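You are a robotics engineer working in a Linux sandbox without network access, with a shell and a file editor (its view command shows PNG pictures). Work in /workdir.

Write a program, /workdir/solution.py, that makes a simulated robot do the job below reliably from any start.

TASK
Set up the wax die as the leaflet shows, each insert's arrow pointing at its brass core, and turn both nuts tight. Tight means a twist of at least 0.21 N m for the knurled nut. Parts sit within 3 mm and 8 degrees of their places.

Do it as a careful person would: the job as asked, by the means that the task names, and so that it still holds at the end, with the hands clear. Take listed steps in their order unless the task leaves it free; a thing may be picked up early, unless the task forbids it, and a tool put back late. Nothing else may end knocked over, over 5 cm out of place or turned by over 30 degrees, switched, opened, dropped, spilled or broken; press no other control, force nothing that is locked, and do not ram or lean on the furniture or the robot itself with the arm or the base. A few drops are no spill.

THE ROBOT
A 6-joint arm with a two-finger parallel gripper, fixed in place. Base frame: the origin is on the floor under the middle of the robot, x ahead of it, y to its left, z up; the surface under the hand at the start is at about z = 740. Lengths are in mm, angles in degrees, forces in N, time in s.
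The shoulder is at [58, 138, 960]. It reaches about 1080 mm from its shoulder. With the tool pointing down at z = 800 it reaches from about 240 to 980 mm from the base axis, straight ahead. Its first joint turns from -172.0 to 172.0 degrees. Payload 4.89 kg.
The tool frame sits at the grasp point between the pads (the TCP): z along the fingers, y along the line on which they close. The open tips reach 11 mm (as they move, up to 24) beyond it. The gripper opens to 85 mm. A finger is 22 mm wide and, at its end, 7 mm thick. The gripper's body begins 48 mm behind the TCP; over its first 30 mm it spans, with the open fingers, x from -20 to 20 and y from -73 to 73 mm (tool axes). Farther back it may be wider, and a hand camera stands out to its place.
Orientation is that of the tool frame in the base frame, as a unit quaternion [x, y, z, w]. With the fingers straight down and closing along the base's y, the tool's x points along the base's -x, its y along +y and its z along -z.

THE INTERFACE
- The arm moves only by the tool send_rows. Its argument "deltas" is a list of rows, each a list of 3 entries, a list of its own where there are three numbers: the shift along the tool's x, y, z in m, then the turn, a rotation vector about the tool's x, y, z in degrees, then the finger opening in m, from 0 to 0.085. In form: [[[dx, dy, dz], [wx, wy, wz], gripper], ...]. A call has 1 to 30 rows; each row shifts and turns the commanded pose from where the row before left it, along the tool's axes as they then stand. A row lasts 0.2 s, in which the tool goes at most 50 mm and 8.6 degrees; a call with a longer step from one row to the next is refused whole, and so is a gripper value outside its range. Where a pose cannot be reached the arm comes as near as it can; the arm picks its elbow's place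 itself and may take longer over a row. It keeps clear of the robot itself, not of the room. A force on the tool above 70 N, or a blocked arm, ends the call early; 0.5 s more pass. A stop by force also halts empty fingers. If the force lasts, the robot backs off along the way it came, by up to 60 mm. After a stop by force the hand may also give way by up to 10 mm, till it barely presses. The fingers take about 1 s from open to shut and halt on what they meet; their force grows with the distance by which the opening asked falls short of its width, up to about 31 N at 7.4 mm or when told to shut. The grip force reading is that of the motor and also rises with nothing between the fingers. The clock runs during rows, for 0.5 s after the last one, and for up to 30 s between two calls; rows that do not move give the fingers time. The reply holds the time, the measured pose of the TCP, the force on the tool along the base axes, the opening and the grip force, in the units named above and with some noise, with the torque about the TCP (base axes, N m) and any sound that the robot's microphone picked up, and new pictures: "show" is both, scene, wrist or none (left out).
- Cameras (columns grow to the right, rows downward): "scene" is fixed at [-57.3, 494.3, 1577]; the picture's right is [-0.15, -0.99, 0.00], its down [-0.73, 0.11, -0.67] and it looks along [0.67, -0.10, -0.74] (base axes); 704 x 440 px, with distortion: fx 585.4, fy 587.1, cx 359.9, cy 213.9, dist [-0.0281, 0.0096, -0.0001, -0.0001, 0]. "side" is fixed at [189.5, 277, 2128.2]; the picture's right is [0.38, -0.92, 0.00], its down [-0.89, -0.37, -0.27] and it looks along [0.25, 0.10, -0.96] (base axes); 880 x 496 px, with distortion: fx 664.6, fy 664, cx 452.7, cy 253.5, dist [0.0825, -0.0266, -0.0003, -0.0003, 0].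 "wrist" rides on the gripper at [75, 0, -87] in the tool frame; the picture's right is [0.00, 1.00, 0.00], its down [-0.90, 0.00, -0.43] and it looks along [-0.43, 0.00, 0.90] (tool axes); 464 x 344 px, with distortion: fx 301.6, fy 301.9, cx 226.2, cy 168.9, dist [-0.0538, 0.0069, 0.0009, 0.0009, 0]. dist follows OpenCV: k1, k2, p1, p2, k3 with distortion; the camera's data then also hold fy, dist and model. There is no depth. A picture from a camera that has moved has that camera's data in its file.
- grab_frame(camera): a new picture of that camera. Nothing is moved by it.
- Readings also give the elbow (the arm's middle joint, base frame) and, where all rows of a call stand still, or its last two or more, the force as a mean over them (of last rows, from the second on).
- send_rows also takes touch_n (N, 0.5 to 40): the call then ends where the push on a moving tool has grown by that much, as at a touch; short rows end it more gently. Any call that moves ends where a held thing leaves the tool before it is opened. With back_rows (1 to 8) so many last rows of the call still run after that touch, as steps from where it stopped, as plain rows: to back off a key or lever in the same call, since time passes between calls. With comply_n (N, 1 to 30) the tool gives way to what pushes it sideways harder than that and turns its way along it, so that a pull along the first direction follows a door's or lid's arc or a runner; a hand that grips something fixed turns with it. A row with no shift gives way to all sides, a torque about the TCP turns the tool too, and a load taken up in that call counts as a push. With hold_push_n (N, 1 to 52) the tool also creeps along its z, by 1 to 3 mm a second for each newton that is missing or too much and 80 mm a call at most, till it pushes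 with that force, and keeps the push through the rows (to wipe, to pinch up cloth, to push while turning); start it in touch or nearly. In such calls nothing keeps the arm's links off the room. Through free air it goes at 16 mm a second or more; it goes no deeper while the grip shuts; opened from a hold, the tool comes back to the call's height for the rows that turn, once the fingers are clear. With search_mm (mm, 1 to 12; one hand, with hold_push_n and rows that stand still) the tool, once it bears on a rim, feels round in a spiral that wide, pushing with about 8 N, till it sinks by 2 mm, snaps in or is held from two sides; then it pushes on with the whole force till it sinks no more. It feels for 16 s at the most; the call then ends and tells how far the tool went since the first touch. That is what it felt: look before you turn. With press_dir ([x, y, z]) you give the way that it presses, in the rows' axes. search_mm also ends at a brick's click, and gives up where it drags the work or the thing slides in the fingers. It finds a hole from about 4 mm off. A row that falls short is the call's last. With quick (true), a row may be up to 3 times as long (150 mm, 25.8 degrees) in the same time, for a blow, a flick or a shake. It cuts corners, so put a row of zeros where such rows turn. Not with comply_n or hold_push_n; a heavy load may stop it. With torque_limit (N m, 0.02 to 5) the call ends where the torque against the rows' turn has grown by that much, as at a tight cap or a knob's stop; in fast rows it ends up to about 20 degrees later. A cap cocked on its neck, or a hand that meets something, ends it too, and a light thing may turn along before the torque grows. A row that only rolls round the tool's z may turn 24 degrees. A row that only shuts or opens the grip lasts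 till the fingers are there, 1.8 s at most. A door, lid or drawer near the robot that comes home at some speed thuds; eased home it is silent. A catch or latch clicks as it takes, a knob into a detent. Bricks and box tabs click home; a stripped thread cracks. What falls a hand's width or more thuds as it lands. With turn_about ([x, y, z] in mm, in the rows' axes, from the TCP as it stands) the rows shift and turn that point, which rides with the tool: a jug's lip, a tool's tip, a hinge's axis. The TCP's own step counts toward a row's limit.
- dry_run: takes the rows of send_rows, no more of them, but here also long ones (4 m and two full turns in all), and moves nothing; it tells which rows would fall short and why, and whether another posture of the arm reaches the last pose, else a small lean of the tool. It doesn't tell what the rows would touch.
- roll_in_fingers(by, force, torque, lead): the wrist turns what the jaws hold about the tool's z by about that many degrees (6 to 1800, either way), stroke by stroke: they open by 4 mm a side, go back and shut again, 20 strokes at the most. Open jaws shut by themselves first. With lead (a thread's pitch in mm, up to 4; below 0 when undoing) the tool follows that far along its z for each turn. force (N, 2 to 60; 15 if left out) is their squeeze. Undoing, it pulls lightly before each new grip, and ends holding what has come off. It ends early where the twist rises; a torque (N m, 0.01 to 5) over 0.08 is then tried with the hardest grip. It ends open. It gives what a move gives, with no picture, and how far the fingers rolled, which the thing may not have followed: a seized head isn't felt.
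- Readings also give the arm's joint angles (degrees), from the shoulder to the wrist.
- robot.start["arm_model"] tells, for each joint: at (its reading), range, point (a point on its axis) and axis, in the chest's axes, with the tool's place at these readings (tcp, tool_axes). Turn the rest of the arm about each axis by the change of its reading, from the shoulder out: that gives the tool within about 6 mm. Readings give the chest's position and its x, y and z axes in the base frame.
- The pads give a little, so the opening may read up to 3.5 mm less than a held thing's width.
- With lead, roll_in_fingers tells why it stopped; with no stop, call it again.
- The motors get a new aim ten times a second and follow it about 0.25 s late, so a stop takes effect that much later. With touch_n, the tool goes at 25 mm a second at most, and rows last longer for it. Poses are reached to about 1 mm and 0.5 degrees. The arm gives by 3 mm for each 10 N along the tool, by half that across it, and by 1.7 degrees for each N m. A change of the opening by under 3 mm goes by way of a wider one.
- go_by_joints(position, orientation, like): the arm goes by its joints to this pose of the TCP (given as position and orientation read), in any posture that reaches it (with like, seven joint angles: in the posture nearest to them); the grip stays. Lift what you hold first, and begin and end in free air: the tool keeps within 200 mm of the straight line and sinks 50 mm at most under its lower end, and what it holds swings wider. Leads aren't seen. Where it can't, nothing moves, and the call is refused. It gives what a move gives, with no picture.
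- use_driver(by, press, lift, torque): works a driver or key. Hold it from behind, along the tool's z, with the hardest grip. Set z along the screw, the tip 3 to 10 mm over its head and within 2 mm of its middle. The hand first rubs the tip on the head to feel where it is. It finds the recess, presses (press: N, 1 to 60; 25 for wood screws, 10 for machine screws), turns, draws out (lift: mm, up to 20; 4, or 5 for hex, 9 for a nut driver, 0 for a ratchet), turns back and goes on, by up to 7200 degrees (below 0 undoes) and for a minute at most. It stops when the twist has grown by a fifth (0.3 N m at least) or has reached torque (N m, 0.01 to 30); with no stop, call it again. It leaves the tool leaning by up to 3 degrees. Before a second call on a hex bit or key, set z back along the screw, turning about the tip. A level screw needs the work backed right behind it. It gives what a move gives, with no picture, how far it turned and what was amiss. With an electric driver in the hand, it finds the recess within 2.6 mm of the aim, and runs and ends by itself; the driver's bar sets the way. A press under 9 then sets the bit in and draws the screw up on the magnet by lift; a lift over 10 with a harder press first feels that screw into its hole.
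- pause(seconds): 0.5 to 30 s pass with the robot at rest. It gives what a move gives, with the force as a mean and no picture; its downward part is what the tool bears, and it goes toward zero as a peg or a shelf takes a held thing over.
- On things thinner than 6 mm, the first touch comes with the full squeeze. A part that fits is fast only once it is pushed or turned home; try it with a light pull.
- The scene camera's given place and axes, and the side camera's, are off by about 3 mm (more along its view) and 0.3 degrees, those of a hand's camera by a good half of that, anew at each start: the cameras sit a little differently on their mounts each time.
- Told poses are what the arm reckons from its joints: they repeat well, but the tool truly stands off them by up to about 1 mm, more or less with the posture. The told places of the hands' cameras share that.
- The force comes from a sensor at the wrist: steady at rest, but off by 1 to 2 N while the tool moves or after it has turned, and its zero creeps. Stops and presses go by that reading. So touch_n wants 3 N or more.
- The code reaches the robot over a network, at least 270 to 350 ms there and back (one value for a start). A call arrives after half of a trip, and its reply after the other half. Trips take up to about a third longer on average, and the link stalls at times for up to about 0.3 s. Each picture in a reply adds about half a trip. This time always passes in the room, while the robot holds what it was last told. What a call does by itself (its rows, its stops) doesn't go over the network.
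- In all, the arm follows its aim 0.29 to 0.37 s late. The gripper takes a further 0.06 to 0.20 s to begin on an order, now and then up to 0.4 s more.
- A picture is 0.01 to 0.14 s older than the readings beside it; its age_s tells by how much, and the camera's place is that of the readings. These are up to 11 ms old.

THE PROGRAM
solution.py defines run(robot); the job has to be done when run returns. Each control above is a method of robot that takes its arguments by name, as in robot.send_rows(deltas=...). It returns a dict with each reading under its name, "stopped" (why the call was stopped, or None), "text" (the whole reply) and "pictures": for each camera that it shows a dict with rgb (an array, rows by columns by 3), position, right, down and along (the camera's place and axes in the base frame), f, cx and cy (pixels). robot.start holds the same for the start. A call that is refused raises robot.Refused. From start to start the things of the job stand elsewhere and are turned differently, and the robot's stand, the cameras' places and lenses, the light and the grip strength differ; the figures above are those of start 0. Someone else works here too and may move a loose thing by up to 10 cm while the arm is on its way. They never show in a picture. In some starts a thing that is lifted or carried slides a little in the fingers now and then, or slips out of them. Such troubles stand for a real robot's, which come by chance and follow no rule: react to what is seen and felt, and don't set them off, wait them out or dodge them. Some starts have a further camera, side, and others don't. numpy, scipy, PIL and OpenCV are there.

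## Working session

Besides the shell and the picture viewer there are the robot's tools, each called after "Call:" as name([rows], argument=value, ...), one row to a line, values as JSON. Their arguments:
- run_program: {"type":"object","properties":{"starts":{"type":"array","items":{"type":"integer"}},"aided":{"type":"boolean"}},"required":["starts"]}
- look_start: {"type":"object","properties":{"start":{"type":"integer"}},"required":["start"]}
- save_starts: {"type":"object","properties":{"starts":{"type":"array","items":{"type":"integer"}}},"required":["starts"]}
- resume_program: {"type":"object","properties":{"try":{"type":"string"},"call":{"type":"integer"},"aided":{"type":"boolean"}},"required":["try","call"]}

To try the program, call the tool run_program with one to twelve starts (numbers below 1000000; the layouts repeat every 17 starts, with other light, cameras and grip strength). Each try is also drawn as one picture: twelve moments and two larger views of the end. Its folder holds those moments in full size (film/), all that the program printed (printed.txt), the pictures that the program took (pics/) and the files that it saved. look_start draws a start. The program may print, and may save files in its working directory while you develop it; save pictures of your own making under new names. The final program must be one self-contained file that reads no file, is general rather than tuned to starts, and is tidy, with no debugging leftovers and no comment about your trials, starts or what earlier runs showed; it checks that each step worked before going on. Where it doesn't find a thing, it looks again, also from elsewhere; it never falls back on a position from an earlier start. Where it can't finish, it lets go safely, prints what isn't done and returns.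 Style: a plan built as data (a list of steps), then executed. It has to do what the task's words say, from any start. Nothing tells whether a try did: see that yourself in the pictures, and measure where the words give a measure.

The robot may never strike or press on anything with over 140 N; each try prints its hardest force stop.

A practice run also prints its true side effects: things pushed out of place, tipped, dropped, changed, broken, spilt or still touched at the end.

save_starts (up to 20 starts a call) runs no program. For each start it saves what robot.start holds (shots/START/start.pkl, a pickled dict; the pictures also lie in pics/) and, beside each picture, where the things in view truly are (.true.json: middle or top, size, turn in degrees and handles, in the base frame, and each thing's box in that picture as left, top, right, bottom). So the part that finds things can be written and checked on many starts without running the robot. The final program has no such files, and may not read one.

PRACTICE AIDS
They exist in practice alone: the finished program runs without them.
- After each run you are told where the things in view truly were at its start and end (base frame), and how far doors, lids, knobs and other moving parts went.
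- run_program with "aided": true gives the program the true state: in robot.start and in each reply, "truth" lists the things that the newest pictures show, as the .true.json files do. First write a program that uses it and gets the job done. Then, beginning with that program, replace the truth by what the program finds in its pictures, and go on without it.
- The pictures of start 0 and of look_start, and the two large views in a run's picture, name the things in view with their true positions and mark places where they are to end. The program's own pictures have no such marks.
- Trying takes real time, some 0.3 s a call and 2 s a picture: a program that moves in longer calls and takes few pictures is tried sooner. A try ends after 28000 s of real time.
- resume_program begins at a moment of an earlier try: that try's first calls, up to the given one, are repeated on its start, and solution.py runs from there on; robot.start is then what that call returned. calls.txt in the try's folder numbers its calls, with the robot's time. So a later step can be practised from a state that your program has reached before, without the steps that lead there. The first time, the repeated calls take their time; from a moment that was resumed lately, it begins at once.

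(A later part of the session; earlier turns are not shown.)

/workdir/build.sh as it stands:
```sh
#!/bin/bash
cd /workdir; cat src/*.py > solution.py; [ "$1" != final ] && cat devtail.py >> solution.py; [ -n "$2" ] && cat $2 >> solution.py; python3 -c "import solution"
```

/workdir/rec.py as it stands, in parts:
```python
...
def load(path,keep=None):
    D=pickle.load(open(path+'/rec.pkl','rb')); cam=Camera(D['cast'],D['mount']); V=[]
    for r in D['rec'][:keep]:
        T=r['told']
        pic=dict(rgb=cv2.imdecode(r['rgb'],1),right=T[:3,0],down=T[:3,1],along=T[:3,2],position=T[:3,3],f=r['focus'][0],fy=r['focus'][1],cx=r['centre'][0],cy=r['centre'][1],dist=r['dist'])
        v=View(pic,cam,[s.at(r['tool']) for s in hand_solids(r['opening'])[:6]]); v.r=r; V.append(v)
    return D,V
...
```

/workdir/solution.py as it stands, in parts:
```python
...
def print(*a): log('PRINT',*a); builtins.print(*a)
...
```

```bash
cd /workdir; W=130 ./lg 024_start134 | head -24; for r in 117 135 132 133; do grep "^ROUND" runs/024_start$r/log.txt | cut -c1-150; done; python3 - <<'E'
import pickle,cv2,numpy as np,glob
ims=[]
for f in sorted(glob.glob('runs/021_*')+glob.glob('runs/024_*')):
    D=pickle.load(open(f+'/rec.pkl','rb')); r=[r for r in D['rec'] if 'check_over' in r['who']][0]
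    im=cv2.imdecode(r['rgb'],1)[...,::-1].copy()[20:260,100:360].copy(); cv2.putText(im,f[-3:],(2,14),0,.5,(255,255,255)); ims.append(im)
cv2.imwrite('v/a.png',np.vstack([np.hstack(ims[i:i+6]) for i in range(0,24,6)]))
E
```

```text
== 024_start134
PRINT The ring core isn't where it was; looking round
ROUND #42 ring core [724. 608. 757.] core[780. 665. 757.4] s0.84; core[789.1 585.8 756.7] s0.72 TRUE []
 inspect #46 core[780. 665. 757.4] s0.84 -> core[780.7 664.8 756.1] s0.82 
 pick yaw/lean -0 [ 0. -27. 0.] w20 o32 gap14.7 cost7.6 STAGE
 inspect #62 core[717.9 251.1 757. ] s1.00 -> core[716.4 251. 756.4] s0.85 
 seated [-0. -0.3 0. ] s1.15 
 inspect #83 core[789.1 585.8 756.7] s0.72 -> core[789.1 585.7 756.4] s0.79 
 pick yaw/lean 50 [ 7. -6. 0.] w20 o32 gap17.7 cost2 STAGE
 inspect #99 core[717.9 251.1 757. ] s1.00 -> core[716.5 251.6 757. ] s0.84 
 seated [-0. -0.2 -0.4] s1.15 
 inspect #123 insert[638.1 624.5 762.2] s0.80 -> insert[638.4 624.4 761.9] s0.82 
 pick yaw/lean 134 [-0. 0. 0.] w18 o30 gap7.7 cost1.6 
 seated [-0.1 0.3 -0.2] s1.10 
 inspect #144 insert[727.4 758.9 755.9] s0.64 -> insert[727.7 759. 755.2] s0.78 
 pick yaw/lean 41 [ 18. -20. 0.] w10 o22 gap14.9 cost7 STAGE
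 inspect #160 insert[717.9 251.1 756. ] s1.00 -> insert[715.2 251.9 755.9] s0.82 
 pick yaw/lean 132 [ 0. -0. 0.] w18 o30 gap19.9 cost1.5 
 seated [ 0.1 0.1 -0.5] s1.12 
 inspect #182 dowel[525.1 446. 755.8] s0.84 -> dowel[525.4 445.9 755.8] s0.87 
 seated [-0. 0.3 -0.3] s1.12 
 inspect #207 dowel[476.1 666.3 755.6] s0.78 -> dowel[476.2 666.3 755.7] s0.87 
 seated [ 0.1 0.1 -0.6] s1.10 
 inspect #228 half[597.7 386.7 748.3] s0.96 -> half[597.9 386.7 748.5] s1.01 
ROUND #57 ring core [725. 608. 757.] core[780.8 665.6 757.1] t0.0 y-0.0 s0.82; core[721.9 609.7 755.5] t0.0 y0.0 s0.63 TRUE []
ROUND #104 ring core [781. 665. 757.] core[743.6 606.8 755.8] t0.0 y0.0 s0.61 TRUE []
ROUND #267 upper die half [599. 387. 748.] half[598.6 387.5 747.9] t0.1 y64.1 s0.94 TRUE []
ROUND #136 head insert [580. 615. 756.] insert[579.6 614.1 756.3] t0.1 y41.9 s0.66 TRUE []
ROUND #174 head insert [580. 614. 756.] insert[595.2 594.2 756.1] t0.1 y25.6 s0.63 TRUE []
ROUND #252 guide dowel [478. 530. 756.] dowel[478.5 529.9 755.8] t0.1 y-0.0 s0.82 TRUE []
ROUND #78 ring core [744. 547. 757.] core[764.7 414.8 779.9] t90.0 y113.8 s0.77 TRUE []
ROUND #177 upper die half [736. 281. 748.] half[809.6 246.2 747.7] t0.3 y29.3 s0.90 TRUE []
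```

View /workdir/v/a.png

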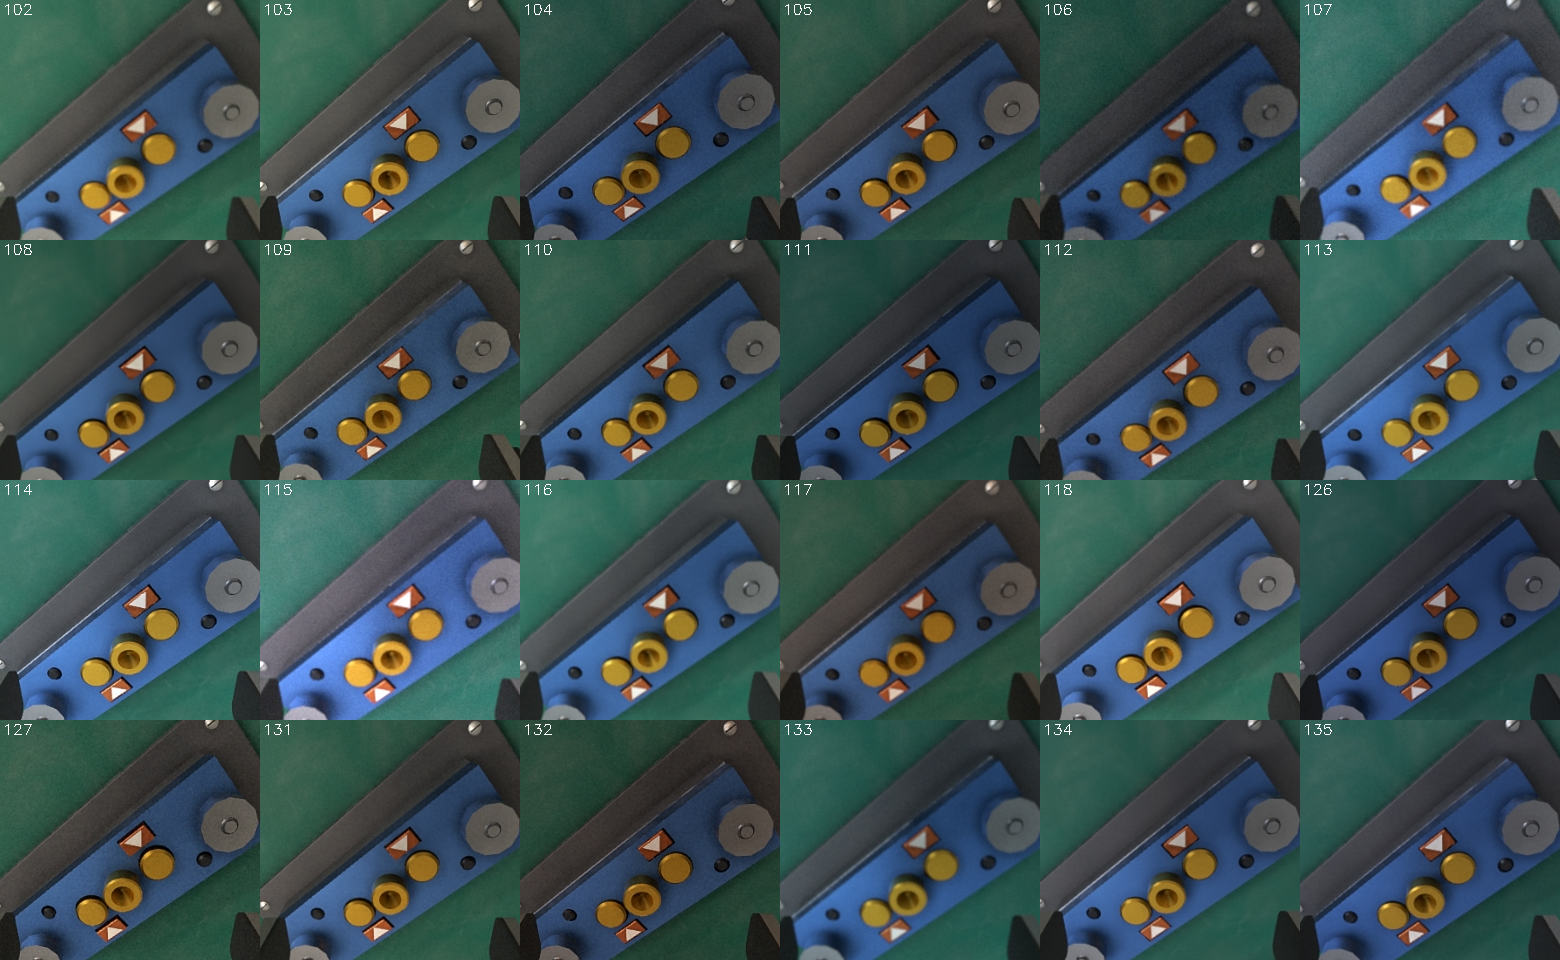

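```bash
cd /workdir && ./build.sh final && cp -r src src_v6 && grep -c "" solution.py && grep -n "open(\|pickle\|DEV\|truth\|start [0-9]" solution.py; python3 -c "
print([(n,n%17) for n in (7001,18250,29499,40748,51997,163246,274495,385744,496993,608242,719491,830740)])"
```

```text
1819
[(7001, 14), (18250, 9), (29499, 4), (40748, 16), (51997, 11), (163246, 12), (274495, 13), (385744, 14), (496993, 15), (608242, 16), (719491, 0), (830740, 1)]
```

Call:
run_program(starts=[17000,34001,51002,68003,85004,170005,255006,340007,425008,510009,680010,850011], aided=false)

```text
start 17000: the program ran to its end; ended at 1180 s after 359 calls; force stops 0; side effects: none; picture: runs/025_start17000/film.png
truly, at the start (base frame, mm): ring core middle [504.0, 722.0, 757.0], turned -146.0 degrees; guide dowel middle [553.0, 219.0, 756.0], turned -144.0 degrees; head insert middle [438.0, 652.0, 756.0], turned 176.0 degrees; ring core middle [481.0, 690.0, 757.0], turned -31.0 degrees; guide dowel middle [610.0, 270.0, 756.0], turned -115.0 degrees; head insert middle [648.0, 512.0, 756.0], turned 101.0 degrees; upper die half middle [461.0, 334.0, 748.0], turned -34.0 degrees; nozzle bush middle [586.0, 522.0, 752.0], turned -120.0 degrees; knurled nut middle [571.0, 148.0, 748.0], turned 65.0 degrees; knurled nut middle [794.0, 136.0, 748.0], turned 61.0 degrees; cast ribbed ring middle [292.0, 608.0, 744.0], turned -132.0 degrees; cast oval ring middle [263.0, 664.0, 746.0], turned -86.0 degrees; cast signet ring middle [335.0, 651.0, 743.0], turned 14.0 degrees; broken ring middle [306.0, 707.0, 744.0], turned 143.0 degrees
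truly, at the end (base frame, mm): ring core middle [637.0, 375.0, 773.0], turned -148.0 degrees; guide dowel middle [597.0, 437.0, 772.0], turned -69.0 degrees; head insert middle [649.0, 388.0, 772.0], turned -45.0 degrees; ring core middle [601.0, 410.0, 773.0], turned -26.0 degrees; guide dowel middle [641.0, 348.0, 772.0], turned 140.0 degrees; head insert middle [588.0, 397.0, 772.0], turned 135.0 degrees; upper die half middle [619.0, 392.0, 778.0], turned -45.0 degrees; nozzle bush middle [619.0, 392.0, 786.0], turned 175.0 degrees; knurled nut middle [571.0, 441.0, 794.0], turned 18.0 degrees; knurled nut middle [667.0, 344.0, 794.0], turned 25.0 degrees; parts block middle [481.0, 559.0, 749.0], turned -45.0 degrees
Trying again: a move stopped in row 7: the held thing left the tool
The nuts took 0.39 and 0.35 N m
The wax die is set up and both nuts are tight.

start 34001: the program ran to its end; ended at 1077 s after 312 calls; force stops 0; side effects: none; picture: runs/025_start34001/film.png
truly, at the start (base frame, mm): ring core middle [541.0, 605.0, 757.0], turned -71.0 degrees; guide dowel middle [369.0, 302.0, 756.0], turned -3.0 degrees; head insert middle [400.0, 539.0, 756.0], turned 100.0 degrees; ring core middle [621.0, 473.0, 757.0], turned 79.0 degrees; guide dowel middle [431.0, 633.0, 756.0], turned -127.0 degrees; head insert middle [691.0, 430.0, 756.0], turned 149.0 degrees; upper die half middle [537.0, 275.0, 748.0], turned -48.0 degrees; nozzle bush middle [718.0, 392.0, 752.0], turned -65.0 degrees; knurled nut middle [723.0, -29.0, 748.0], turned 52.0 degrees; knurled nut middle [745.0, 204.0, 748.0], turned -19.0 degrees; cast ribbed ring middle [292.0, 538.0, 744.0], turned -132.0 degrees; parts block middle [481.0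, 488.0, 749.0], turned -45.0 degrees; cast signet ring middle [334.0, 581.0, 743.0], turned 14.0 degrees; cast oval ring middle [263.0, 593.0, 746.0], turned -86.0 degrees; cast oval ring middle [375.0, 621.0, 746.0], turned -123.0 degrees; broken ring middle [305.0, 636.0, 744.0], turned 143.0 degrees
truly, at the end (base frame, mm): ring core middle [601.0, 340.0, 773.0], turned -76.0 degrees; guide dowel middle [597.0, 367.0, 772.0], turned -108.0 degrees; head insert middle [649.0, 317.0, 772.0], turned -45.0 degrees; ring core middle [636.0, 304.0, 773.0], turned 74.0 degrees; guide dowel middle [641.0, 277.0, 772.0], turned -52.0 degrees; head insert middle [588.0, 327.0, 772.0], turned 135.0 degrees; upper die half middle [619.0, 323.0, 778.0], turned -45.0 degrees; nozzle bush middle [618.0, 323.0, 786.0], turned -140.0 degrees; knurled nut middle [570.0, 370.0, 794.0], turned 16.0 degrees; knurled nut middle [667.0, 274.0, 794.0], turned -42.0 degrees; parts block middle [481.0, 488.0, 749.0], turned -45.0 degrees
The nuts took 0.30 and 0.32 N m
The wax die is set up and both nuts are tight.

start 51002: the program ran to its end; ended at 1098 s after 301 calls; force stops 0; side effects: none; picture: runs/025_start51002/film.png
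truly, at the start (base frame, mm): ring core middle [601.0, 657.0, 757.0], turned 38.0 degrees; guide dowel middle [822.0, 356.0, 756.0], turned 6.0 degrees; head insert middle [585.0, 559.0, 762.0], turned 45.0 degrees; ring core middle [661.0, 559.0, 763.0], turned -45.0 degrees; guide dowel middle [720.0, 462.0, 756.0], turned 138.0 degrees; head insert middle [613.0, 449.0, 756.0], turned 52.0 degrees; upper die half middle [697.0, 152.0, 748.0], turned -142.0 degrees; nozzle bush middle [412.0, 437.0, 752.0], turned 113.0 degrees; knurled nut middle [823.0, 202.0, 748.0], turned -14.0 degrees; knurled nut middle [879.0, 246.0, 748.0], turned -17.0 degrees
truly, at the end (base frame, mm): ring core middle [742.0, 340.0, 773.0], turned 43.0 degrees; guide dowel middle [747.0, 313.0, 772.0], turned 81.0 degrees; head insert middle [694.0, 362.0, 772.0], turned 135.0 degrees; ring core middle [707.0, 375.0, 773.0], turned -50.0 degrees; guide dowel middle [703.0, 402.0, 772.0], turned -148.0 degrees; head insert middle [755.0, 353.0, 772.0], turned -45.0 degrees; upper die half middle [725.0, 358.0, 778.0], turned 135.0 degrees; nozzle bush middle [725.0, 358.0, 786.0], turned 38.0 degrees; knurled nut middle [773.0, 309.0, 794.0], turned -49.0 degrees; knurled nut middle [677.0, 405.0, 794.0], turned -41.0 degrees; parts block middle [587.0, 523.0, 749.0], turned -45.0 degrees
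The nuts took 0.34 and 0.31 N m
The wax die is set up and both nuts are tight.

start 68003: the program ran to its end; ended at 1860 s after 672 calls; force stops 0; side effects: none; picture: runs/025_start68003/film.png
truly, at the start (base frame, mm): ring core middle [626.0, 796.0, 757.0], turned -169.0 degrees; guide dowel middle [725.0, 325.0, 756.0], turned -157.0 degrees; head insert middle [553.0, 735.0, 756.0], turned -133.0 degrees; ring core middle [670.0, 678.0, 757.0], turned -70.0 degrees; guide dowel middle [850.0, 450.0, 756.0], turned -124.0 degrees; head insert middle [604.0, 552.0, 762.0], turned 43.0 degrees; upper die half middle [602.0, 257.0, 748.0], turned -141.0 degrees; nozzle bush middle [459.0, 615.0, 752.0], turned -165.0 degrees; knurled nut middle [845.0, 212.0, 748.0], turned -56.0 degrees; knurled nut middle [835.0, 288.0, 748.0], turned -17.0 degrees
truly, at the end (base frame, mm): ring core middle [743.0, 410.0, 773.0], turned -174.0 degrees; guide dowel middle [747.0, 383.0, 772.0], turned 97.0 degrees; head insert middle [756.0, 423.0, 772.0], turned -45.0 degrees; ring core middle [707.0, 445.0, 773.0], turned -75.0 degrees; guide dowel middle [703.0, 472.0, 772.0], turned -69.0 degrees; head insert middle [695.0, 433.0, 772.0], turned 135.0 degrees; upper die half middle [726.0, 427.0, 778.0], turned 135.0 degrees; nozzle bush middle [726.0, 427.0, 786.0], turned 130.0 degrees; knurled nut middle [773.0, 380.0, 794.0], turned -105.0 degrees; knurled nut middle [677.0, 476.0, 794.0], turned -45.0 degrees; parts block middle [568.0, 555.0, 749.0], turned -47.0 degrees
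Trying again: a move stopped in row 11: the held thing left the tool
Trying again: the upper die half has moved
The upper die half isn't where it was; looking round
Trying again: a move stopped in row 11: the held thing left the tool
The nuts took 0.28 and 0.27 N m
The wax die is set up and both nuts are tight.

start 85004: the program ran to its end; ended at 1331 s after 374 calls; force stops 0; side effects: none; picture: runs/025_start85004/film.png
truly, at the start (base frame, mm): ring core middle [628.0, 676.0, 757.0], turned -93.0 degrees; guide dowel middle [734.0, 612.0, 756.0], turned -162.0 degrees; head insert middle [496.0, 627.0, 762.0], turned 41.0 degrees; ring core middle [722.0, 543.0, 757.0], turned -127.0 degrees; guide dowel middle [557.0, 762.0, 756.0], turned -38.0 degrees; head insert middle [623.0, 535.0, 764.0], turned -14.0 degrees; upper die half middle [626.0, 257.0, 748.0], turned 110.0 degrees; nozzle bush middle [645.0, 441.0, 760.0], turned 171.0 degrees; knurled nut middle [964.0, 274.0, 748.0], turned -173.0 degrees; knurled nut middle [864.0, 356.0, 748.0], turned 95.0 degrees; cast ribbed ring middle [362.0, 679.0, 744.0], turned -132.0 degrees; parts block middle [496.0, 591.0, 749.0], turned -49.0 degrees; cast oval ring middle [333.0, 734.0, 746.0], turned -86.0 degrees; cast signet ring middle [405.0, 722.0, 743.0], turned 14.0 degrees; broken ring middle [376.0, 778.0, 744.0], turned 143.0 degrees; cast oval ring middle [446.0, 762.0, 746.0], turned -123.0 degrees
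truly, at the end (base frame, mm): ring core middle [672.0, 481.0, 773.0], turned -98.0 degrees; guide dowel middle [668.0, 508.0, 772.0], turned -86.0 degrees; head insert middle [720.0, 459.0, 772.0], turned -45.0 degrees; ring core middle [707.0, 446.0, 773.0], turned -131.0 degrees; guide dowel middle [711.0, 419.0, 772.0], turned -142.0 degrees; head insert middle [659.0, 468.0, 772.0], turned 135.0 degrees; upper die half middle [690.0, 464.0, 778.0], turned 135.0 degrees; nozzle bush middle [690.0, 464.0, 786.0], turned -104.0 degrees; knurled nut middle [737.0, 415.0, 794.0], turned 151.0 degrees; knurled nut middle [641.0, 511.0, 794.0], turned 59.0 degrees; parts block middle [496.0, 591.0, 749.0], turned -49.0 degrees
The nuts took 0.35 and 0.36 N m
The wax die is set up and both nuts are tight.

start 170005: the program ran to its end; ended at 1431 s after 524 calls; force stops 0; side effects: none; picture: runs/025_start170005/film.png
truly, at the start (base frame, mm): ring core middle [451.0, 759.0, 757.0], turned 87.0 degrees; guide dowel middle [514.0, 350.0, 756.0], turned -147.0 degrees; head insert middle [530.0, 428.0, 756.0], turned -119.0 degrees; ring core middle [613.0, 600.0, 757.0], turned -86.0 degrees; guide dowel middle [543.0, 524.0, 764.0], turned 86.0 degrees; head insert middle [643.0, 579.0, 756.0], turned 23.0 degrees; upper die half middle [827.0, 211.0, 748.0], turned 43.0 degrees; nozzle bush middle [429.0, 403.0, 752.0], turned -61.0 degrees; knurled nut middle [636.0, 309.0, 748.0], turned -163.0 degrees; knurled nut middle [885.0, 361.0, 748.0], turned -159.0 degrees; parts block middle [481.0, 629.0, 749.0], turned -45.0 degrees
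truly, at the end (base frame, mm): ring core middle [636.0, 445.0, 773.0], turned 93.0 degrees; guide dowel middle [640.0, 419.0, 772.0], turned 108.0 degrees; head insert middle [649.0, 458.0, 772.0], turned -44.0 degrees; ring core middle [601.0, 481.0, 773.0], turned -41.0 degrees; guide dowel middle [597.0, 508.0, 772.0], turned 61.0 degrees; head insert middle [588.0, 468.0, 772.0], turned 135.0 degrees; upper die half middle [619.0, 464.0, 778.0], turned 135.0 degrees; nozzle bush middle [618.0, 464.0, 786.0], turned 25.0 degrees; knurled nut middle [571.0, 511.0, 794.0], turned 157.0 degrees; knurled nut middle [667.0, 415.0, 794.0], turned 162.0 degrees; parts block middle [481.0, 629.0, 749.0], turned -45.0 degrees
The nuts took 0.29 and 0.28 N m
The wax die is set up and both nuts are tight.

start 255006: the program ran to its end; ended at 1499 s after 534 calls; force stops 0; side effects: none; picture: runs/025_start255006/film.png
truly, at the start (base frame, mm): ring core middle [633.0, 635.0, 763.0], turned -43.0 degrees; guide dowel middle [699.0, 370.0, 756.0], turned 177.0 degrees; head insert middle [687.0, 675.0, 756.0], turned 173.0 degrees; ring core middle [760.0, 506.0, 757.0], turned 90.0 degrees; guide dowel middle [670.0, 740.0, 756.0], turned 163.0 degrees; head insert middle [620.0, 452.0, 756.0], turned -139.0 degrees; upper die half middle [959.0, 169.0, 748.0], turned -144.0 degrees; nozzle bush middle [716.0, 263.0, 752.0], turned 179.0 degrees; knurled nut middle [860.0, 196.0, 748.0], turned 27.0 degrees; knurled nut middle [915.0, 305.0, 748.0], turned 66.0 degrees
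truly, at the end (base frame, mm): ring core middle [743.0, 410.0, 773.0], turned -39.0 degrees; guide dowel middle [738.0, 437.0, 772.0], turned -107.0 degrees; head insert middle [791.0, 388.0, 772.0], turned -45.0 degrees; ring core middle [778.0, 375.0, 773.0], turned 85.0 degrees; guide dowel middle [782.0, 348.0, 772.0], turned -121.0 degrees; head insert middle [730.0, 397.0, 772.0], turned 135.0 degrees; upper die half middle [761.0, 393.0, 778.0], turned 135.0 degrees; nozzle bush middle [761.0, 393.0, 786.0], turned 104.0 degrees; knurled nut middle [808.0, 344.0, 794.0], turned -9.0 degrees; knurled nut middle [712.0, 441.0, 794.0], turned 27.0 degrees; parts block middle [599.0, 560.0, 749.0], turned -43.0 degrees
The nuts took 0.29 and 0.32 N m
The wax die is set up and both nuts are tight.

start 340007: the program ran to its end; ended at 1211 s after 354 calls; force stops 0; side effects: none; picture: runs/025_start340007/film.png
truly, at the start (base frame, mm): ring core middle [559.0, 537.0, 757.0], turned 63.0 degrees; guide dowel middle [579.0, 524.0, 744.0], turned -17.0 degrees; head insert middle [558.0, 615.0, 756.0], turned -152.0 degrees; ring core middle [597.0, 591.0, 757.0], turned 127.0 degrees; guide dowel middle [562.0, 478.0, 764.0], turned 18.0 degrees; head insert middle [425.0, 515.0, 762.0], turned 44.0 degrees; upper die half middle [491.0, 249.0, 748.0], turned -3.0 degrees; nozzle bush middle [518.0, 687.0, 752.0], turned 44.0 degrees; knurled nut middle [760.0, 203.0, 748.0], turned -86.0 degrees; knurled nut middle [916.0, 292.0, 748.0], turned 39.0 degrees; parts block middle [389.0, 518.0, 749.0], turned -46.0 degrees; cast ribbed ring middle [292.0, 608.0, 744.0], turned -132.0 degrees; cast signet ring middle [335.0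, 651.0, 743.0], turned 14.0 degrees; cast oval ring middle [263.0, 664.0, 746.0], turned -86.0 degrees; cast oval ring middle [376.0, 691.0, 746.0], turned -123.0 degrees; broken ring middle [306.0, 707.0, 744.0], turned 143.0 degrees
truly, at the end (base frame, mm): ring core middle [601.0, 410.0, 773.0], turned 68.0 degrees; guide dowel middle [641.0, 348.0, 772.0], turned 37.0 degrees; head insert middle [649.0, 388.0, 772.0], turned -45.0 degrees; ring core middle [637.0, 375.0, 773.0], turned 133.0 degrees; guide dowel middle [597.0, 437.0, 772.0], turned 13.0 degrees; head insert middle [588.0, 398.0, 772.0], turned 135.0 degrees; upper die half middle [619.0, 393.0, 778.0], turned 135.0 degrees; nozzle bush middle [619.0, 393.0, 786.0], turned -20.0 degrees; knurled nut middle [667.0, 344.0, 794.0], turned -111.0 degrees; knurled nut middle [571.0, 441.0, 794.0], turned 6.0 degrees; parts block middle [389.0, 518.0, 749.0], turned -46.0 degrees
The ring core isn't where it was; looking round
The nuts took 0.33 and 0.33 N m
The wax die is set up and both nuts are tight.

start 425008: the program ran to its end; ended at 1223 s after 339 calls; force stops 0; side effects: none; picture: runs/025_start425008/film.png
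truly, at the start (base frame, mm): ring core middle [595.0, 628.0, 757.0], turned -47.0 degrees; guide dowel middle [746.0, 400.0, 764.0], turned -25.0 degrees; head insert middle [527.0, 401.0, 756.0], turned -160.0 degrees; ring core middle [690.0, 540.0, 763.0], turned -42.0 degrees; guide dowel middle [756.0, 435.0, 756.0], turned 65.0 degrees; head insert middle [655.0, 500.0, 762.0], turned 48.0 degrees; upper die half middle [773.0, 130.0, 748.0], turned 0.0 degrees; nozzle bush middle [665.0, 400.0, 749.0], turned 9.0 degrees; knurled nut middle [843.0, 20.0, 748.0], turned -115.0 degrees; knurled nut middle [947.0, 193.0, 748.0], turned 119.0 degrees; cast ribbed ring middle [433.0, 538.0, 744.0], turned -132.0 degrees; cast oval ring middle [404.0, 593.0, 746.0], turned -86.0 degrees; cast signet ring middle [476.0, 581.0, 743.0], turned 14.0 degrees; broken ring middle [447.0, 636.0, 744.0], turned 143.0 degrees; broken ring middle [393.0, 664.0, 744.0], turned 148.0 degrees; cast oval ring middle [517.0, 621.0, 746.0], turned -123.0 degrees
truly, at the end (base frame, mm): ring core middle [778.0, 305.0, 773.0], turned -42.0 degrees; guide dowel middle [738.0, 367.0, 772.0], turned 60.0 degrees; head insert middle [790.0, 317.0, 772.0], turned -45.0 degrees; ring core middle [742.0, 340.0, 773.0], turned -47.0 degrees; guide dowel middle [782.0, 278.0, 772.0], turned -1.0 degrees; head insert middle [729.0, 327.0, 772.0], turned 135.0 degrees; upper die half middle [760.0, 322.0, 778.0], turned 135.0 degrees; nozzle bush middle [760.0, 322.0, 786.0], turned -157.0 degrees; knurled nut middle [808.0, 274.0, 794.0], turned -150.0 degrees; knurled nut middle [712.0, 370.0, 794.0], turned 96.0 degrees; parts block middle [619.0, 500.0, 749.0], turned -42.0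 degrees
The nuts took 0.34 and 0.31 N m
The wax die is set up and both nuts are tight.

start 510009: the program ran to its end; ended at 1175 s after 321 calls; force stops 0; side effects: none; picture: runs/025_start510009/film.png
truly, at the start (base frame, mm): ring core middle [537.0, 602.0, 757.0], turned -140.0 degrees; guide dowel middle [496.0, 419.0, 756.0], turned -129.0 degrees; head insert middle [469.0, 578.0, 756.0], turned -172.0 degrees; ring core middle [661.0, 559.0, 763.0], turned -45.0 degrees; guide dowel middle [590.0, 656.0, 756.0], turned -33.0 degrees; head insert middle [623.0, 521.0, 762.0], turned 45.0 degrees; upper die half middle [544.0, 251.0, 748.0], turned -17.0 degrees; nozzle bush middle [622.0, 600.0, 758.0], turned 111.0 degrees; knurled nut middle [777.0, 155.0, 748.0], turned -22.0 degrees; knurled nut middle [879.0, 358.0, 748.0], turned 19.0 degrees; cast ribbed ring middle [398.0, 573.0, 744.0], turned -132.0 degrees; cast oval ring middle [369.0, 628.0, 746.0], turned -86.0 degrees; cast signet ring middle [441.0, 616.0, 743.0], turned 14.0 degrees; broken ring middle [412.0, 671.0, 744.0], turned 143.0 degrees; broken ring middle [358.0, 699.0, 744.0], turned 148.0 degrees; cast oval ring middle [482.0, 656.0, 746.0], turned -123.0 degrees
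truly, at the end (base frame, mm): ring core middle [742.0, 340.0, 773.0], turned 151.0 degrees; guide dowel middle [703.0, 401.0, 772.0], turned -55.0 degrees; head insert middle [755.0, 353.0, 772.0], turned -45.0 degrees; ring core middle [707.0, 375.0, 773.0], turned -40.0 degrees; guide dowel middle [747.0, 313.0, 772.0], turned 52.0 degrees; head insert middle [695.0, 362.0, 772.0], turned 135.0 degrees; upper die half middle [725.0, 358.0, 778.0], turned 135.0 degrees; nozzle bush middle [725.0, 358.0, 786.0], turned 56.0 degrees; knurled nut middle [773.0, 309.0, 794.0], turned -45.0 degrees; knurled nut middle [677.0, 405.0, 794.0], turned -17.0 degrees; parts block middle [587.0, 523.0, 749.0], turned -45.0 degrees
The ring core isn't where it was; looking round
The nuts took 0.33 and 0.30 N m
The wax die is set up and both nuts are tight.

start 680010: the program ran to its end; ended at 1257 s after 358 calls; force stops 0; side effects: none; picture: runs/025_start680010/film.png
truly, at the start (base frame, mm): ring core middle [799.0, 694.0, 757.0], turned -37.0 degrees; guide dowel middle [648.0, 425.0, 756.0], turned -34.0 degrees; head insert middle [555.0, 581.0, 756.0], turned 68.0 degrees; ring core middle [794.0, 524.0, 757.0], turned 124.0 degrees; guide dowel middle [747.0, 215.0, 756.0], turned 42.0 degrees; head insert middle [803.0, 455.0, 756.0], turned 52.0 degrees; upper die half middle [618.0, 276.0, 748.0], turned -126.0 degrees; nozzle bush middle [843.0, 435.0, 752.0], turned -59.0 degrees; knurled nut middle [785.0, 25.0, 748.0], turned 143.0 degrees; knurled nut middle [1058.0, 121.0, 748.0], turned 153.0 degrees; parts block middle [658.0, 523.0, 749.0], turned -45.0 degrees
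truly, at the end (base frame, mm): ring core middle [813.0, 340.0, 773.0], turned -2.0 degrees; guide dowel middle [773.0, 402.0, 772.0], turned -139.0 degrees; head insert middle [826.0, 352.0, 772.0], turned -46.0 degrees; ring core middle [778.0, 375.0, 773.0], turned 119.0 degrees; guide dowel middle [817.0, 313.0, 772.0], turned 117.0 degrees; head insert middle [765.0, 362.0, 772.0], turned 134.0 degrees; upper die half middle [796.0, 358.0, 778.0], turned -45.0 degrees; nozzle bush middle [796.0, 358.0, 786.0], turned 26.0 degrees; knurled nut middle [747.0, 405.0, 794.0], turned 112.0 degrees; knurled nut middle [844.0, 309.0, 794.0], turned 119.0 degrees; parts block middle [658.0, 523.0, 749.0], turned -45.0 degrees
The nuts took 0.30 and 0.34 N m
The wax die is set up and both nuts are tight.

start 850011: the program ran to its end; ended at 1442 s after 540 calls; force stops 0; side effects: none; picture: runs/025_start850011/film.png
truly, at the start (base frame, mm): ring core middle [510.0, 564.0, 763.0], turned -43.0 degrees; guide dowel middle [560.0, 722.0, 756.0], turned 16.0 degrees; head insert middle [472.0, 524.0, 762.0], turned 47.0 degrees; ring core middle [651.0, 480.0, 757.0], turned -43.0 degrees; guide dowel middle [718.0, 270.0, 764.0], turned 15.0 degrees; head insert middle [581.0, 435.0, 764.0], turned 19.0 degrees; upper die half middle [696.0, 129.0, 748.0], turned 26.0 degrees; nozzle bush middle [712.0, 384.0, 752.0], turned 175.0 degrees; knurled nut middle [792.0, 63.0, 748.0], turned 173.0 degrees; knurled nut middle [894.0, 143.0, 748.0], turned 164.0 degrees; parts block middle [475.0, 488.0, 749.0], turned -43.0 degrees; cast ribbed ring middle [327.0, 573.0, 744.0], turned -132.0 degrees; cast signet ring middle [370.0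, 616.0, 743.0], turned 14.0 degrees; cast oval ring middle [298.0, 628.0, 746.0], turned -86.0 degrees; cast oval ring middle [411.0, 656.0, 746.0], turned -123.0 degrees; broken ring middle [341.0, 671.0, 744.0], turned 143.0 degrees
truly, at the end (base frame, mm): ring core middle [672.0, 339.0, 773.0], turned -49.0 degrees; guide dowel middle [676.0, 313.0, 772.0], turned -89.0 degrees; head insert middle [685.0, 353.0, 772.0], turned -46.0 degrees; ring core middle [636.0, 375.0, 773.0], turned -39.0 degrees; guide dowel middle [632.0, 402.0, 772.0], turned 40.0 degrees; head insert middle [623.0, 362.0, 772.0], turned 135.0 degrees; upper die half middle [654.0, 358.0, 778.0], turned 135.0 degrees; nozzle bush middle [654.0, 358.0, 786.0], turned 100.0 degrees; knurled nut middle [606.0, 405.0, 794.0], turned 136.0 degrees; knurled nut middle [702.0, 309.0, 794.0], turned 137.0 degrees; parts block middle [475.0, 488.0, 749.0], turned -43.0 degrees
The nuts took 0.27 and 0.27 N m
The wax die is set up and both nuts are tight.
```

Call:
run_program(starts=[163246,274495,385744,496993,608242], aided=false)

```text
start 163246: the program ran to its end; ended at 1399 s after 428 calls; force stops 0; side effects: none; picture: runs/026_start163246/film.png
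truly, at the start (base frame, mm): ring core middle [542.0, 721.0, 757.0], turned -122.0 degrees; guide dowel middle [742.0, 451.0, 756.0], turned -76.0 degrees; head insert middle [397.0, 639.0, 756.0], turned 40.0 degrees; ring core middle [605.0, 541.0, 757.0], turned -57.0 degrees; guide dowel middle [346.0, 372.0, 756.0], turned 83.0 degrees; head insert middle [620.0, 500.0, 756.0], turned 56.0 degrees; upper die half middle [602.0, 167.0, 748.0], turned -152.0 degrees; nozzle bush middle [707.0, 367.0, 760.0], turned -19.0 degrees; knurled nut middle [798.0, 362.0, 748.0], turned -119.0 degrees; knurled nut middle [827.0, 227.0, 748.0], turned -78.0 degrees
truly, at the end (base frame, mm): ring core middle [601.0, 410.0, 773.0], turned -118.0 degrees; guide dowel middle [597.0, 437.0, 772.0], turned 4.0 degrees; head insert middle [649.0, 388.0, 772.0], turned -45.0 degrees; ring core middle [636.0, 375.0, 773.0], turned -101.0 degrees; guide dowel middle [641.0, 348.0, 772.0], turned 168.0 degrees; head insert middle [588.0, 397.0, 772.0], turned 134.0 degrees; upper die half middle [619.0, 393.0, 778.0], turned 135.0 degrees; nozzle bush middle [619.0, 393.0, 786.0], turned -83.0 degrees; knurled nut middle [667.0, 345.0, 794.0], turned -147.0 degrees; knurled nut middle [570.0, 441.0, 794.0], turned -86.0 degrees; parts block middle [481.0, 559.0, 749.0], turned -45.0 degrees
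Trying again: a move stopped in row 9: the held thing left the tool
Trying again: a move stopped in row 8: the held thing left the tool
Trying again: a move stopped in row 12: the held thing left the tool
The nuts took 0.31 and 0.36 N m
The wax die is set up and both nuts are tight.

start 274495: the program ran to its end; ended at 1884 s after 647 calls; force stops 0; side effects: none; picture: runs/026_start274495/film.png
truly, at the start (base frame, mm): ring core middle [623.0, 668.0, 763.0], turned -45.0 degrees; guide dowel middle [740.0, 610.0, 756.0], turned -16.0 degrees; head insert middle [504.0, 645.0, 756.0], turned 144.0 degrees; ring core middle [745.0, 547.0, 757.0], turned 70.0 degrees; guide dowel middle [526.0, 461.0, 756.0], turned 71.0 degrees; head insert middle [608.0, 338.0, 756.0], turned 122.0 degrees; upper die half middle [851.0, 462.0, 748.0], turned 142.0 degrees; nozzle bush middle [558.0, 695.0, 752.0], turned -97.0 degrees; knurled nut middle [819.0, 226.0, 748.0], turned -132.0 degrees; knurled nut middle [984.0, 298.0, 748.0], turned -119.0 degrees; cast ribbed ring middle [398.0, 644.0, 744.0], turned -132.0 degrees; cast oval ring middle [369.0, 699.0, 746.0], turned -86.0 degrees; broken ring middle [358.0, 770.0, 744.0], turned 148.0 degrees; cast signet ring middle [441.0, 686.0, 743.0], turned 14.0 degrees; broken ring middle [412.0, 742.0, 744.0], turned 143.0 degrees; cast ribbed ring middle [396.0, 810.0, 744.0], turned 179.0 degrees
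truly, at the end (base frame, mm): ring core middle [742.0, 410.0, 773.0], turned -91.0 degrees; guide dowel middle [746.0, 383.0, 772.0], turned 60.0 degrees; head insert middle [755.0, 423.0, 772.0], turned -45.0 degrees; ring core middle [707.0, 445.0, 773.0], turned 65.0 degrees; guide dowel middle [703.0, 472.0, 772.0], turned 146.0 degrees; head insert middle [694.0, 433.0, 772.0], turned 135.0 degrees; upper die half middle [724.0, 428.0, 778.0], turned -45.0 degrees; nozzle bush middle [724.0, 428.0, 786.0], turned -172.0 degrees; knurled nut middle [677.0, 476.0, 794.0], turned -172.0 degrees; knurled nut middle [773.0, 380.0, 794.0], turned -156.0 degrees; parts block middle [587.0, 594.0, 749.0], turned -45.0 degrees
Trying again: a move stopped in row 8: the held thing left the tool
Trying again: a move stopped in row 8: the held thing left the tool
The nuts took 0.30 and 0.29 N m
The wax die is set up and both nuts are tight.

start 385744: the program ran to its end; ended at 1210 s after 399 calls; force stops 0; side effects: none; picture: runs/026_start385744/film.png
truly, at the start (base frame, mm): ring core middle [446.0, 633.0, 763.0], turned -45.0 degrees; guide dowel middle [282.0, 395.0, 756.0], turned -127.0 degrees; head insert middle [375.0, 615.0, 756.0], turned -91.0 degrees; ring core middle [613.0, 515.0, 757.0], turned 155.0 degrees; guide dowel middle [501.0, 692.0, 756.0], turned -150.0 degrees; head insert middle [443.0, 381.0, 756.0], turned -35.0 degrees; upper die half middle [736.0, 280.0, 748.0], turned 30.0 degrees; nozzle bush middle [570.0, 467.0, 752.0], turned -98.0 degrees; knurled nut middle [741.0, 81.0, 748.0], turned 120.0 degrees; knurled nut middle [617.0, 135.0, 748.0], turned -96.0 degrees; parts block middle [410.0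, 559.0, 749.0], turned -45.0 degrees; cast ribbed ring middle [221.0, 608.0, 744.0], turned -132.0 degrees; cast signet ring middle [264.0, 651.0, 743.0], turned 14.0 degrees; cast oval ring middle [305.0, 691.0, 746.0], turned -123.0 degrees; cast oval ring middle [192.0, 664.0, 746.0], turned -86.0 degrees; broken ring middle [235.0, 707.0, 744.0], turned 143.0 degrees
truly, at the end (base frame, mm): ring core middle [566.0, 375.0, 773.0], turned -50.0 degrees; guide dowel middle [570.0, 348.0, 772.0], turned -42.0 degrees; head insert middle [579.0, 388.0, 772.0], turned -45.0 degrees; ring core middle [530.0, 410.0, 773.0], turned 160.0 degrees; guide dowel middle [526.0, 437.0, 772.0], turned 115.0 degrees; head insert middle [517.0, 397.0, 772.0], turned 135.0 degrees; upper die half middle [549.0, 392.0, 778.0], turned -45.0 degrees; nozzle bush middle [548.0, 392.0, 786.0], turned -163.0 degrees; knurled nut middle [500.0, 441.0, 794.0], turned 97.0 degrees; knurled nut middle [596.0, 344.0, 794.0], turned -124.0 degrees; parts block middle [410.0, 559.0, 749.0], turned -45.0 degrees
The nuts took 0.30 and 0.32 N m
The wax die is set up and both nuts are tight.

start 496993: the program ran to its end; ended at 1687 s after 639 calls; force stops 0; side effects: none; picture: runs/026_start496993/film.png
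truly, at the start (base frame, mm): ring core middle [781.0, 665.0, 757.0], turned 110.0 degrees; guide dowel middle [476.0, 666.0, 756.0], turned 148.0 degrees; head insert middle [727.0, 759.0, 756.0], turned 41.0 degrees; ring core middle [724.0, 608.0, 757.0], turned 101.0 degrees; guide dowel middle [525.0, 446.0, 756.0], turned 164.0 degrees; head insert middle [639.0, 624.0, 762.0], turned 45.0 degrees; upper die half middle [598.0, 387.0, 748.0], turned -116.0 degrees; nozzle bush middle [839.0, 452.0, 760.0], turned 51.0 degrees; knurled nut middle [893.0, 307.0, 748.0], turned -91.0 degrees; knurled nut middle [925.0, 262.0, 748.0], turned -165.0 degrees
truly, at the end (base frame, mm): ring core middle [778.0, 445.0, 773.0], turned 125.0 degrees; guide dowel middle [782.0, 418.0, 772.0], turned -136.0 degrees; head insert middle [791.0, 459.0, 772.0], turned -44.0 degrees; ring core middle [742.0, 481.0, 773.0], turned 96.0 degrees; guide dowel middle [738.0, 508.0, 772.0], turned -121.0 degrees; head insert middle [729.0, 468.0, 772.0], turned 135.0 degrees; upper die half middle [760.0, 463.0, 778.0], turned -45.0 degrees; nozzle bush middle [760.0, 463.0, 786.0], turned -24.0 degrees; knurled nut middle [712.0, 511.0, 794.0], turned -163.0 degrees; knurled nut middle [808.0, 415.0, 794.0], turned 156.0 degrees; parts block middle [603.0, 626.0, 749.0], turned -45.0 degrees
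Trying again: a move stopped in row 8: the held thing left the tool
The nuts took 0.25 and 0.26 N m
The wax die is set up and both nuts are tight.

start 608242: the program ran to its end; ended at 1269 s after 344 calls; force stops 0; side effects: none; picture: runs/026_start608242/film.png
truly, at the start (base frame, mm): ring core middle [729.0, 691.0, 757.0], turned 40.0 degrees; guide dowel middle [477.0, 531.0, 756.0], turned 38.0 degrees; head insert middle [579.0, 615.0, 756.0], turned -140.0 degrees; ring core middle [698.0, 540.0, 763.0], turned -43.0 degrees; guide dowel middle [749.0, 462.0, 756.0], turned 142.0 degrees; head insert middle [661.0, 501.0, 762.0], turned 47.0 degrees; upper die half middle [907.0, 207.0, 748.0], turned 38.0 degrees; nozzle bush middle [822.0, 246.0, 760.0], turned 41.0 degrees; knurled nut middle [946.0, 38.0, 748.0], turned -83.0 degrees; knurled nut middle [1021.0, 214.0, 748.0], turned -149.0 degrees
truly, at the end (base frame, mm): ring core middle [778.0, 304.0, 773.0], turned 65.0 degrees; guide dowel middle [782.0, 278.0, 772.0], turned -58.0 degrees; head insert middle [791.0, 317.0, 772.0], turned -45.0 degrees; ring core middle [742.0, 340.0, 773.0], turned -49.0 degrees; guide dowel middle [738.0, 367.0, 772.0], turned -133.0 degrees; head insert middle [730.0, 327.0, 772.0], turned 135.0 degrees; upper die half middle [760.0, 322.0, 778.0], turned 135.0 degrees; nozzle bush middle [760.0, 322.0, 786.0], turned -114.0 degrees; knurled nut middle [712.0, 370.0, 794.0], turned -108.0 degrees; knurled nut middle [808.0, 274.0, 794.0], turned -153.0 degrees; parts block middle [625.0, 502.0, 749.0], turned -43.0 degrees
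The nuts took 0.32 and 0.34 N m
The wax die is set up and both nuts are tight.
```

```bash
cd /workdir && python3 - <<'E'
import cv2,numpy as np,glob
ims=[]
for f in sorted(glob.glob('runs/025_*')+glob.glob('runs/026_*')):
    P=sorted(glob.glob(f+'/pics/*wrist.png'))
    im=np.hstack([cv2.resize(cv2.imread(P[i])[20:280,40:424],None,fx=.62,fy=.62,interpolation=cv2.INTER_AREA) for i in (-4,-1)]); cv2.putText(im,f[14:],(2,14),0,.5,(255,255,255)); ims.append(im)
ims+=[ims[0]*0]*(-len(ims)%3)
cv2.imwrite('v/a.png',np.vstack([np.hstack(ims[i:i+3]) for i in range(0,len(ims),3)]))
E
cmp solution.py final_v1.py && echo same
```

```text
same
```

View /workdir/v/a.png

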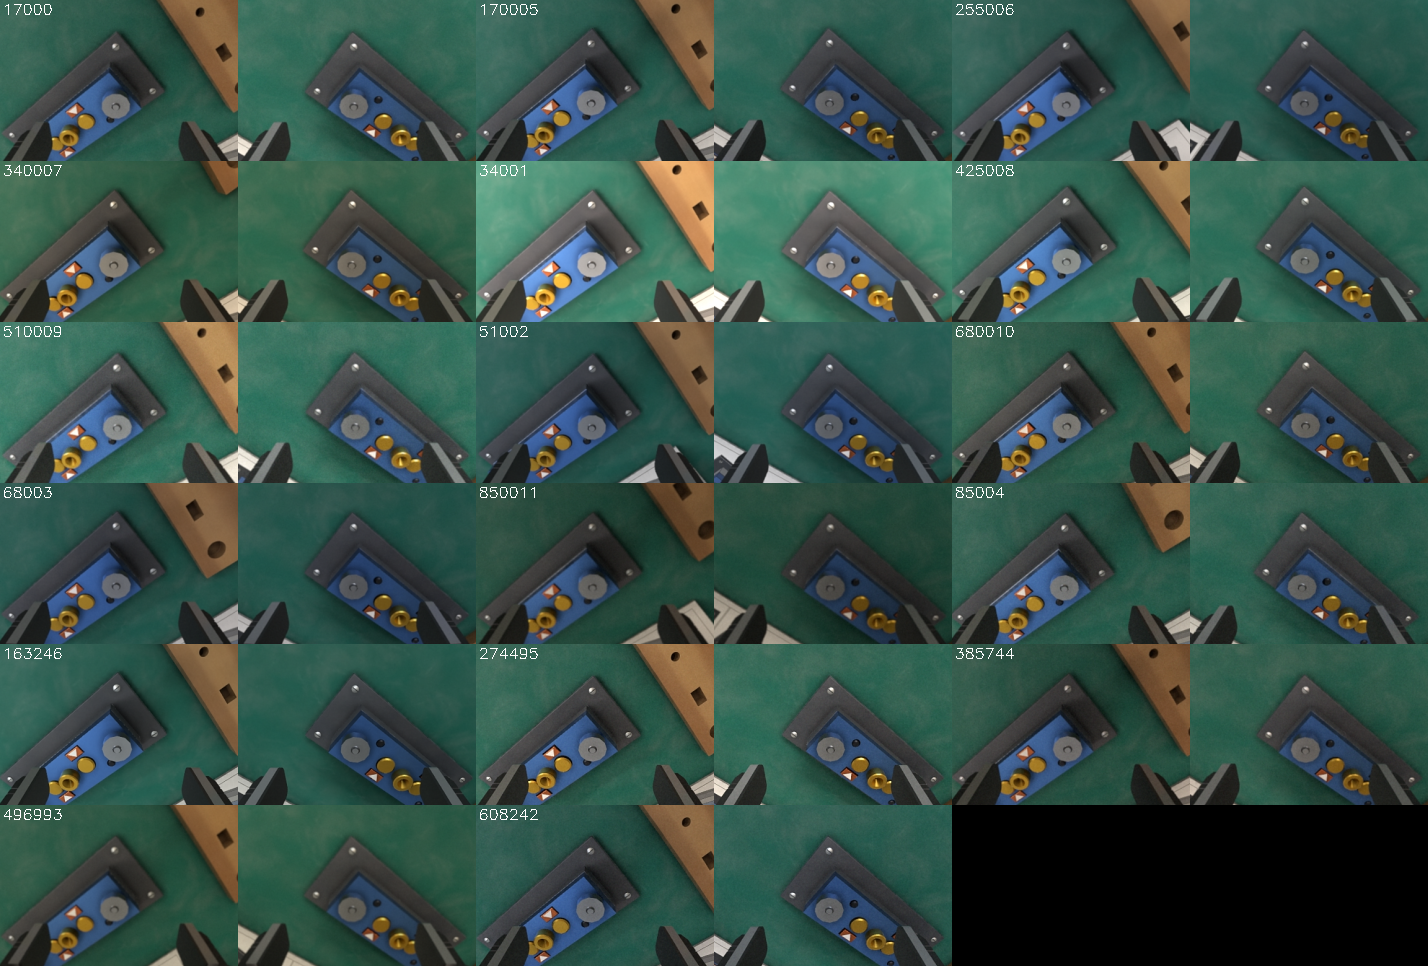

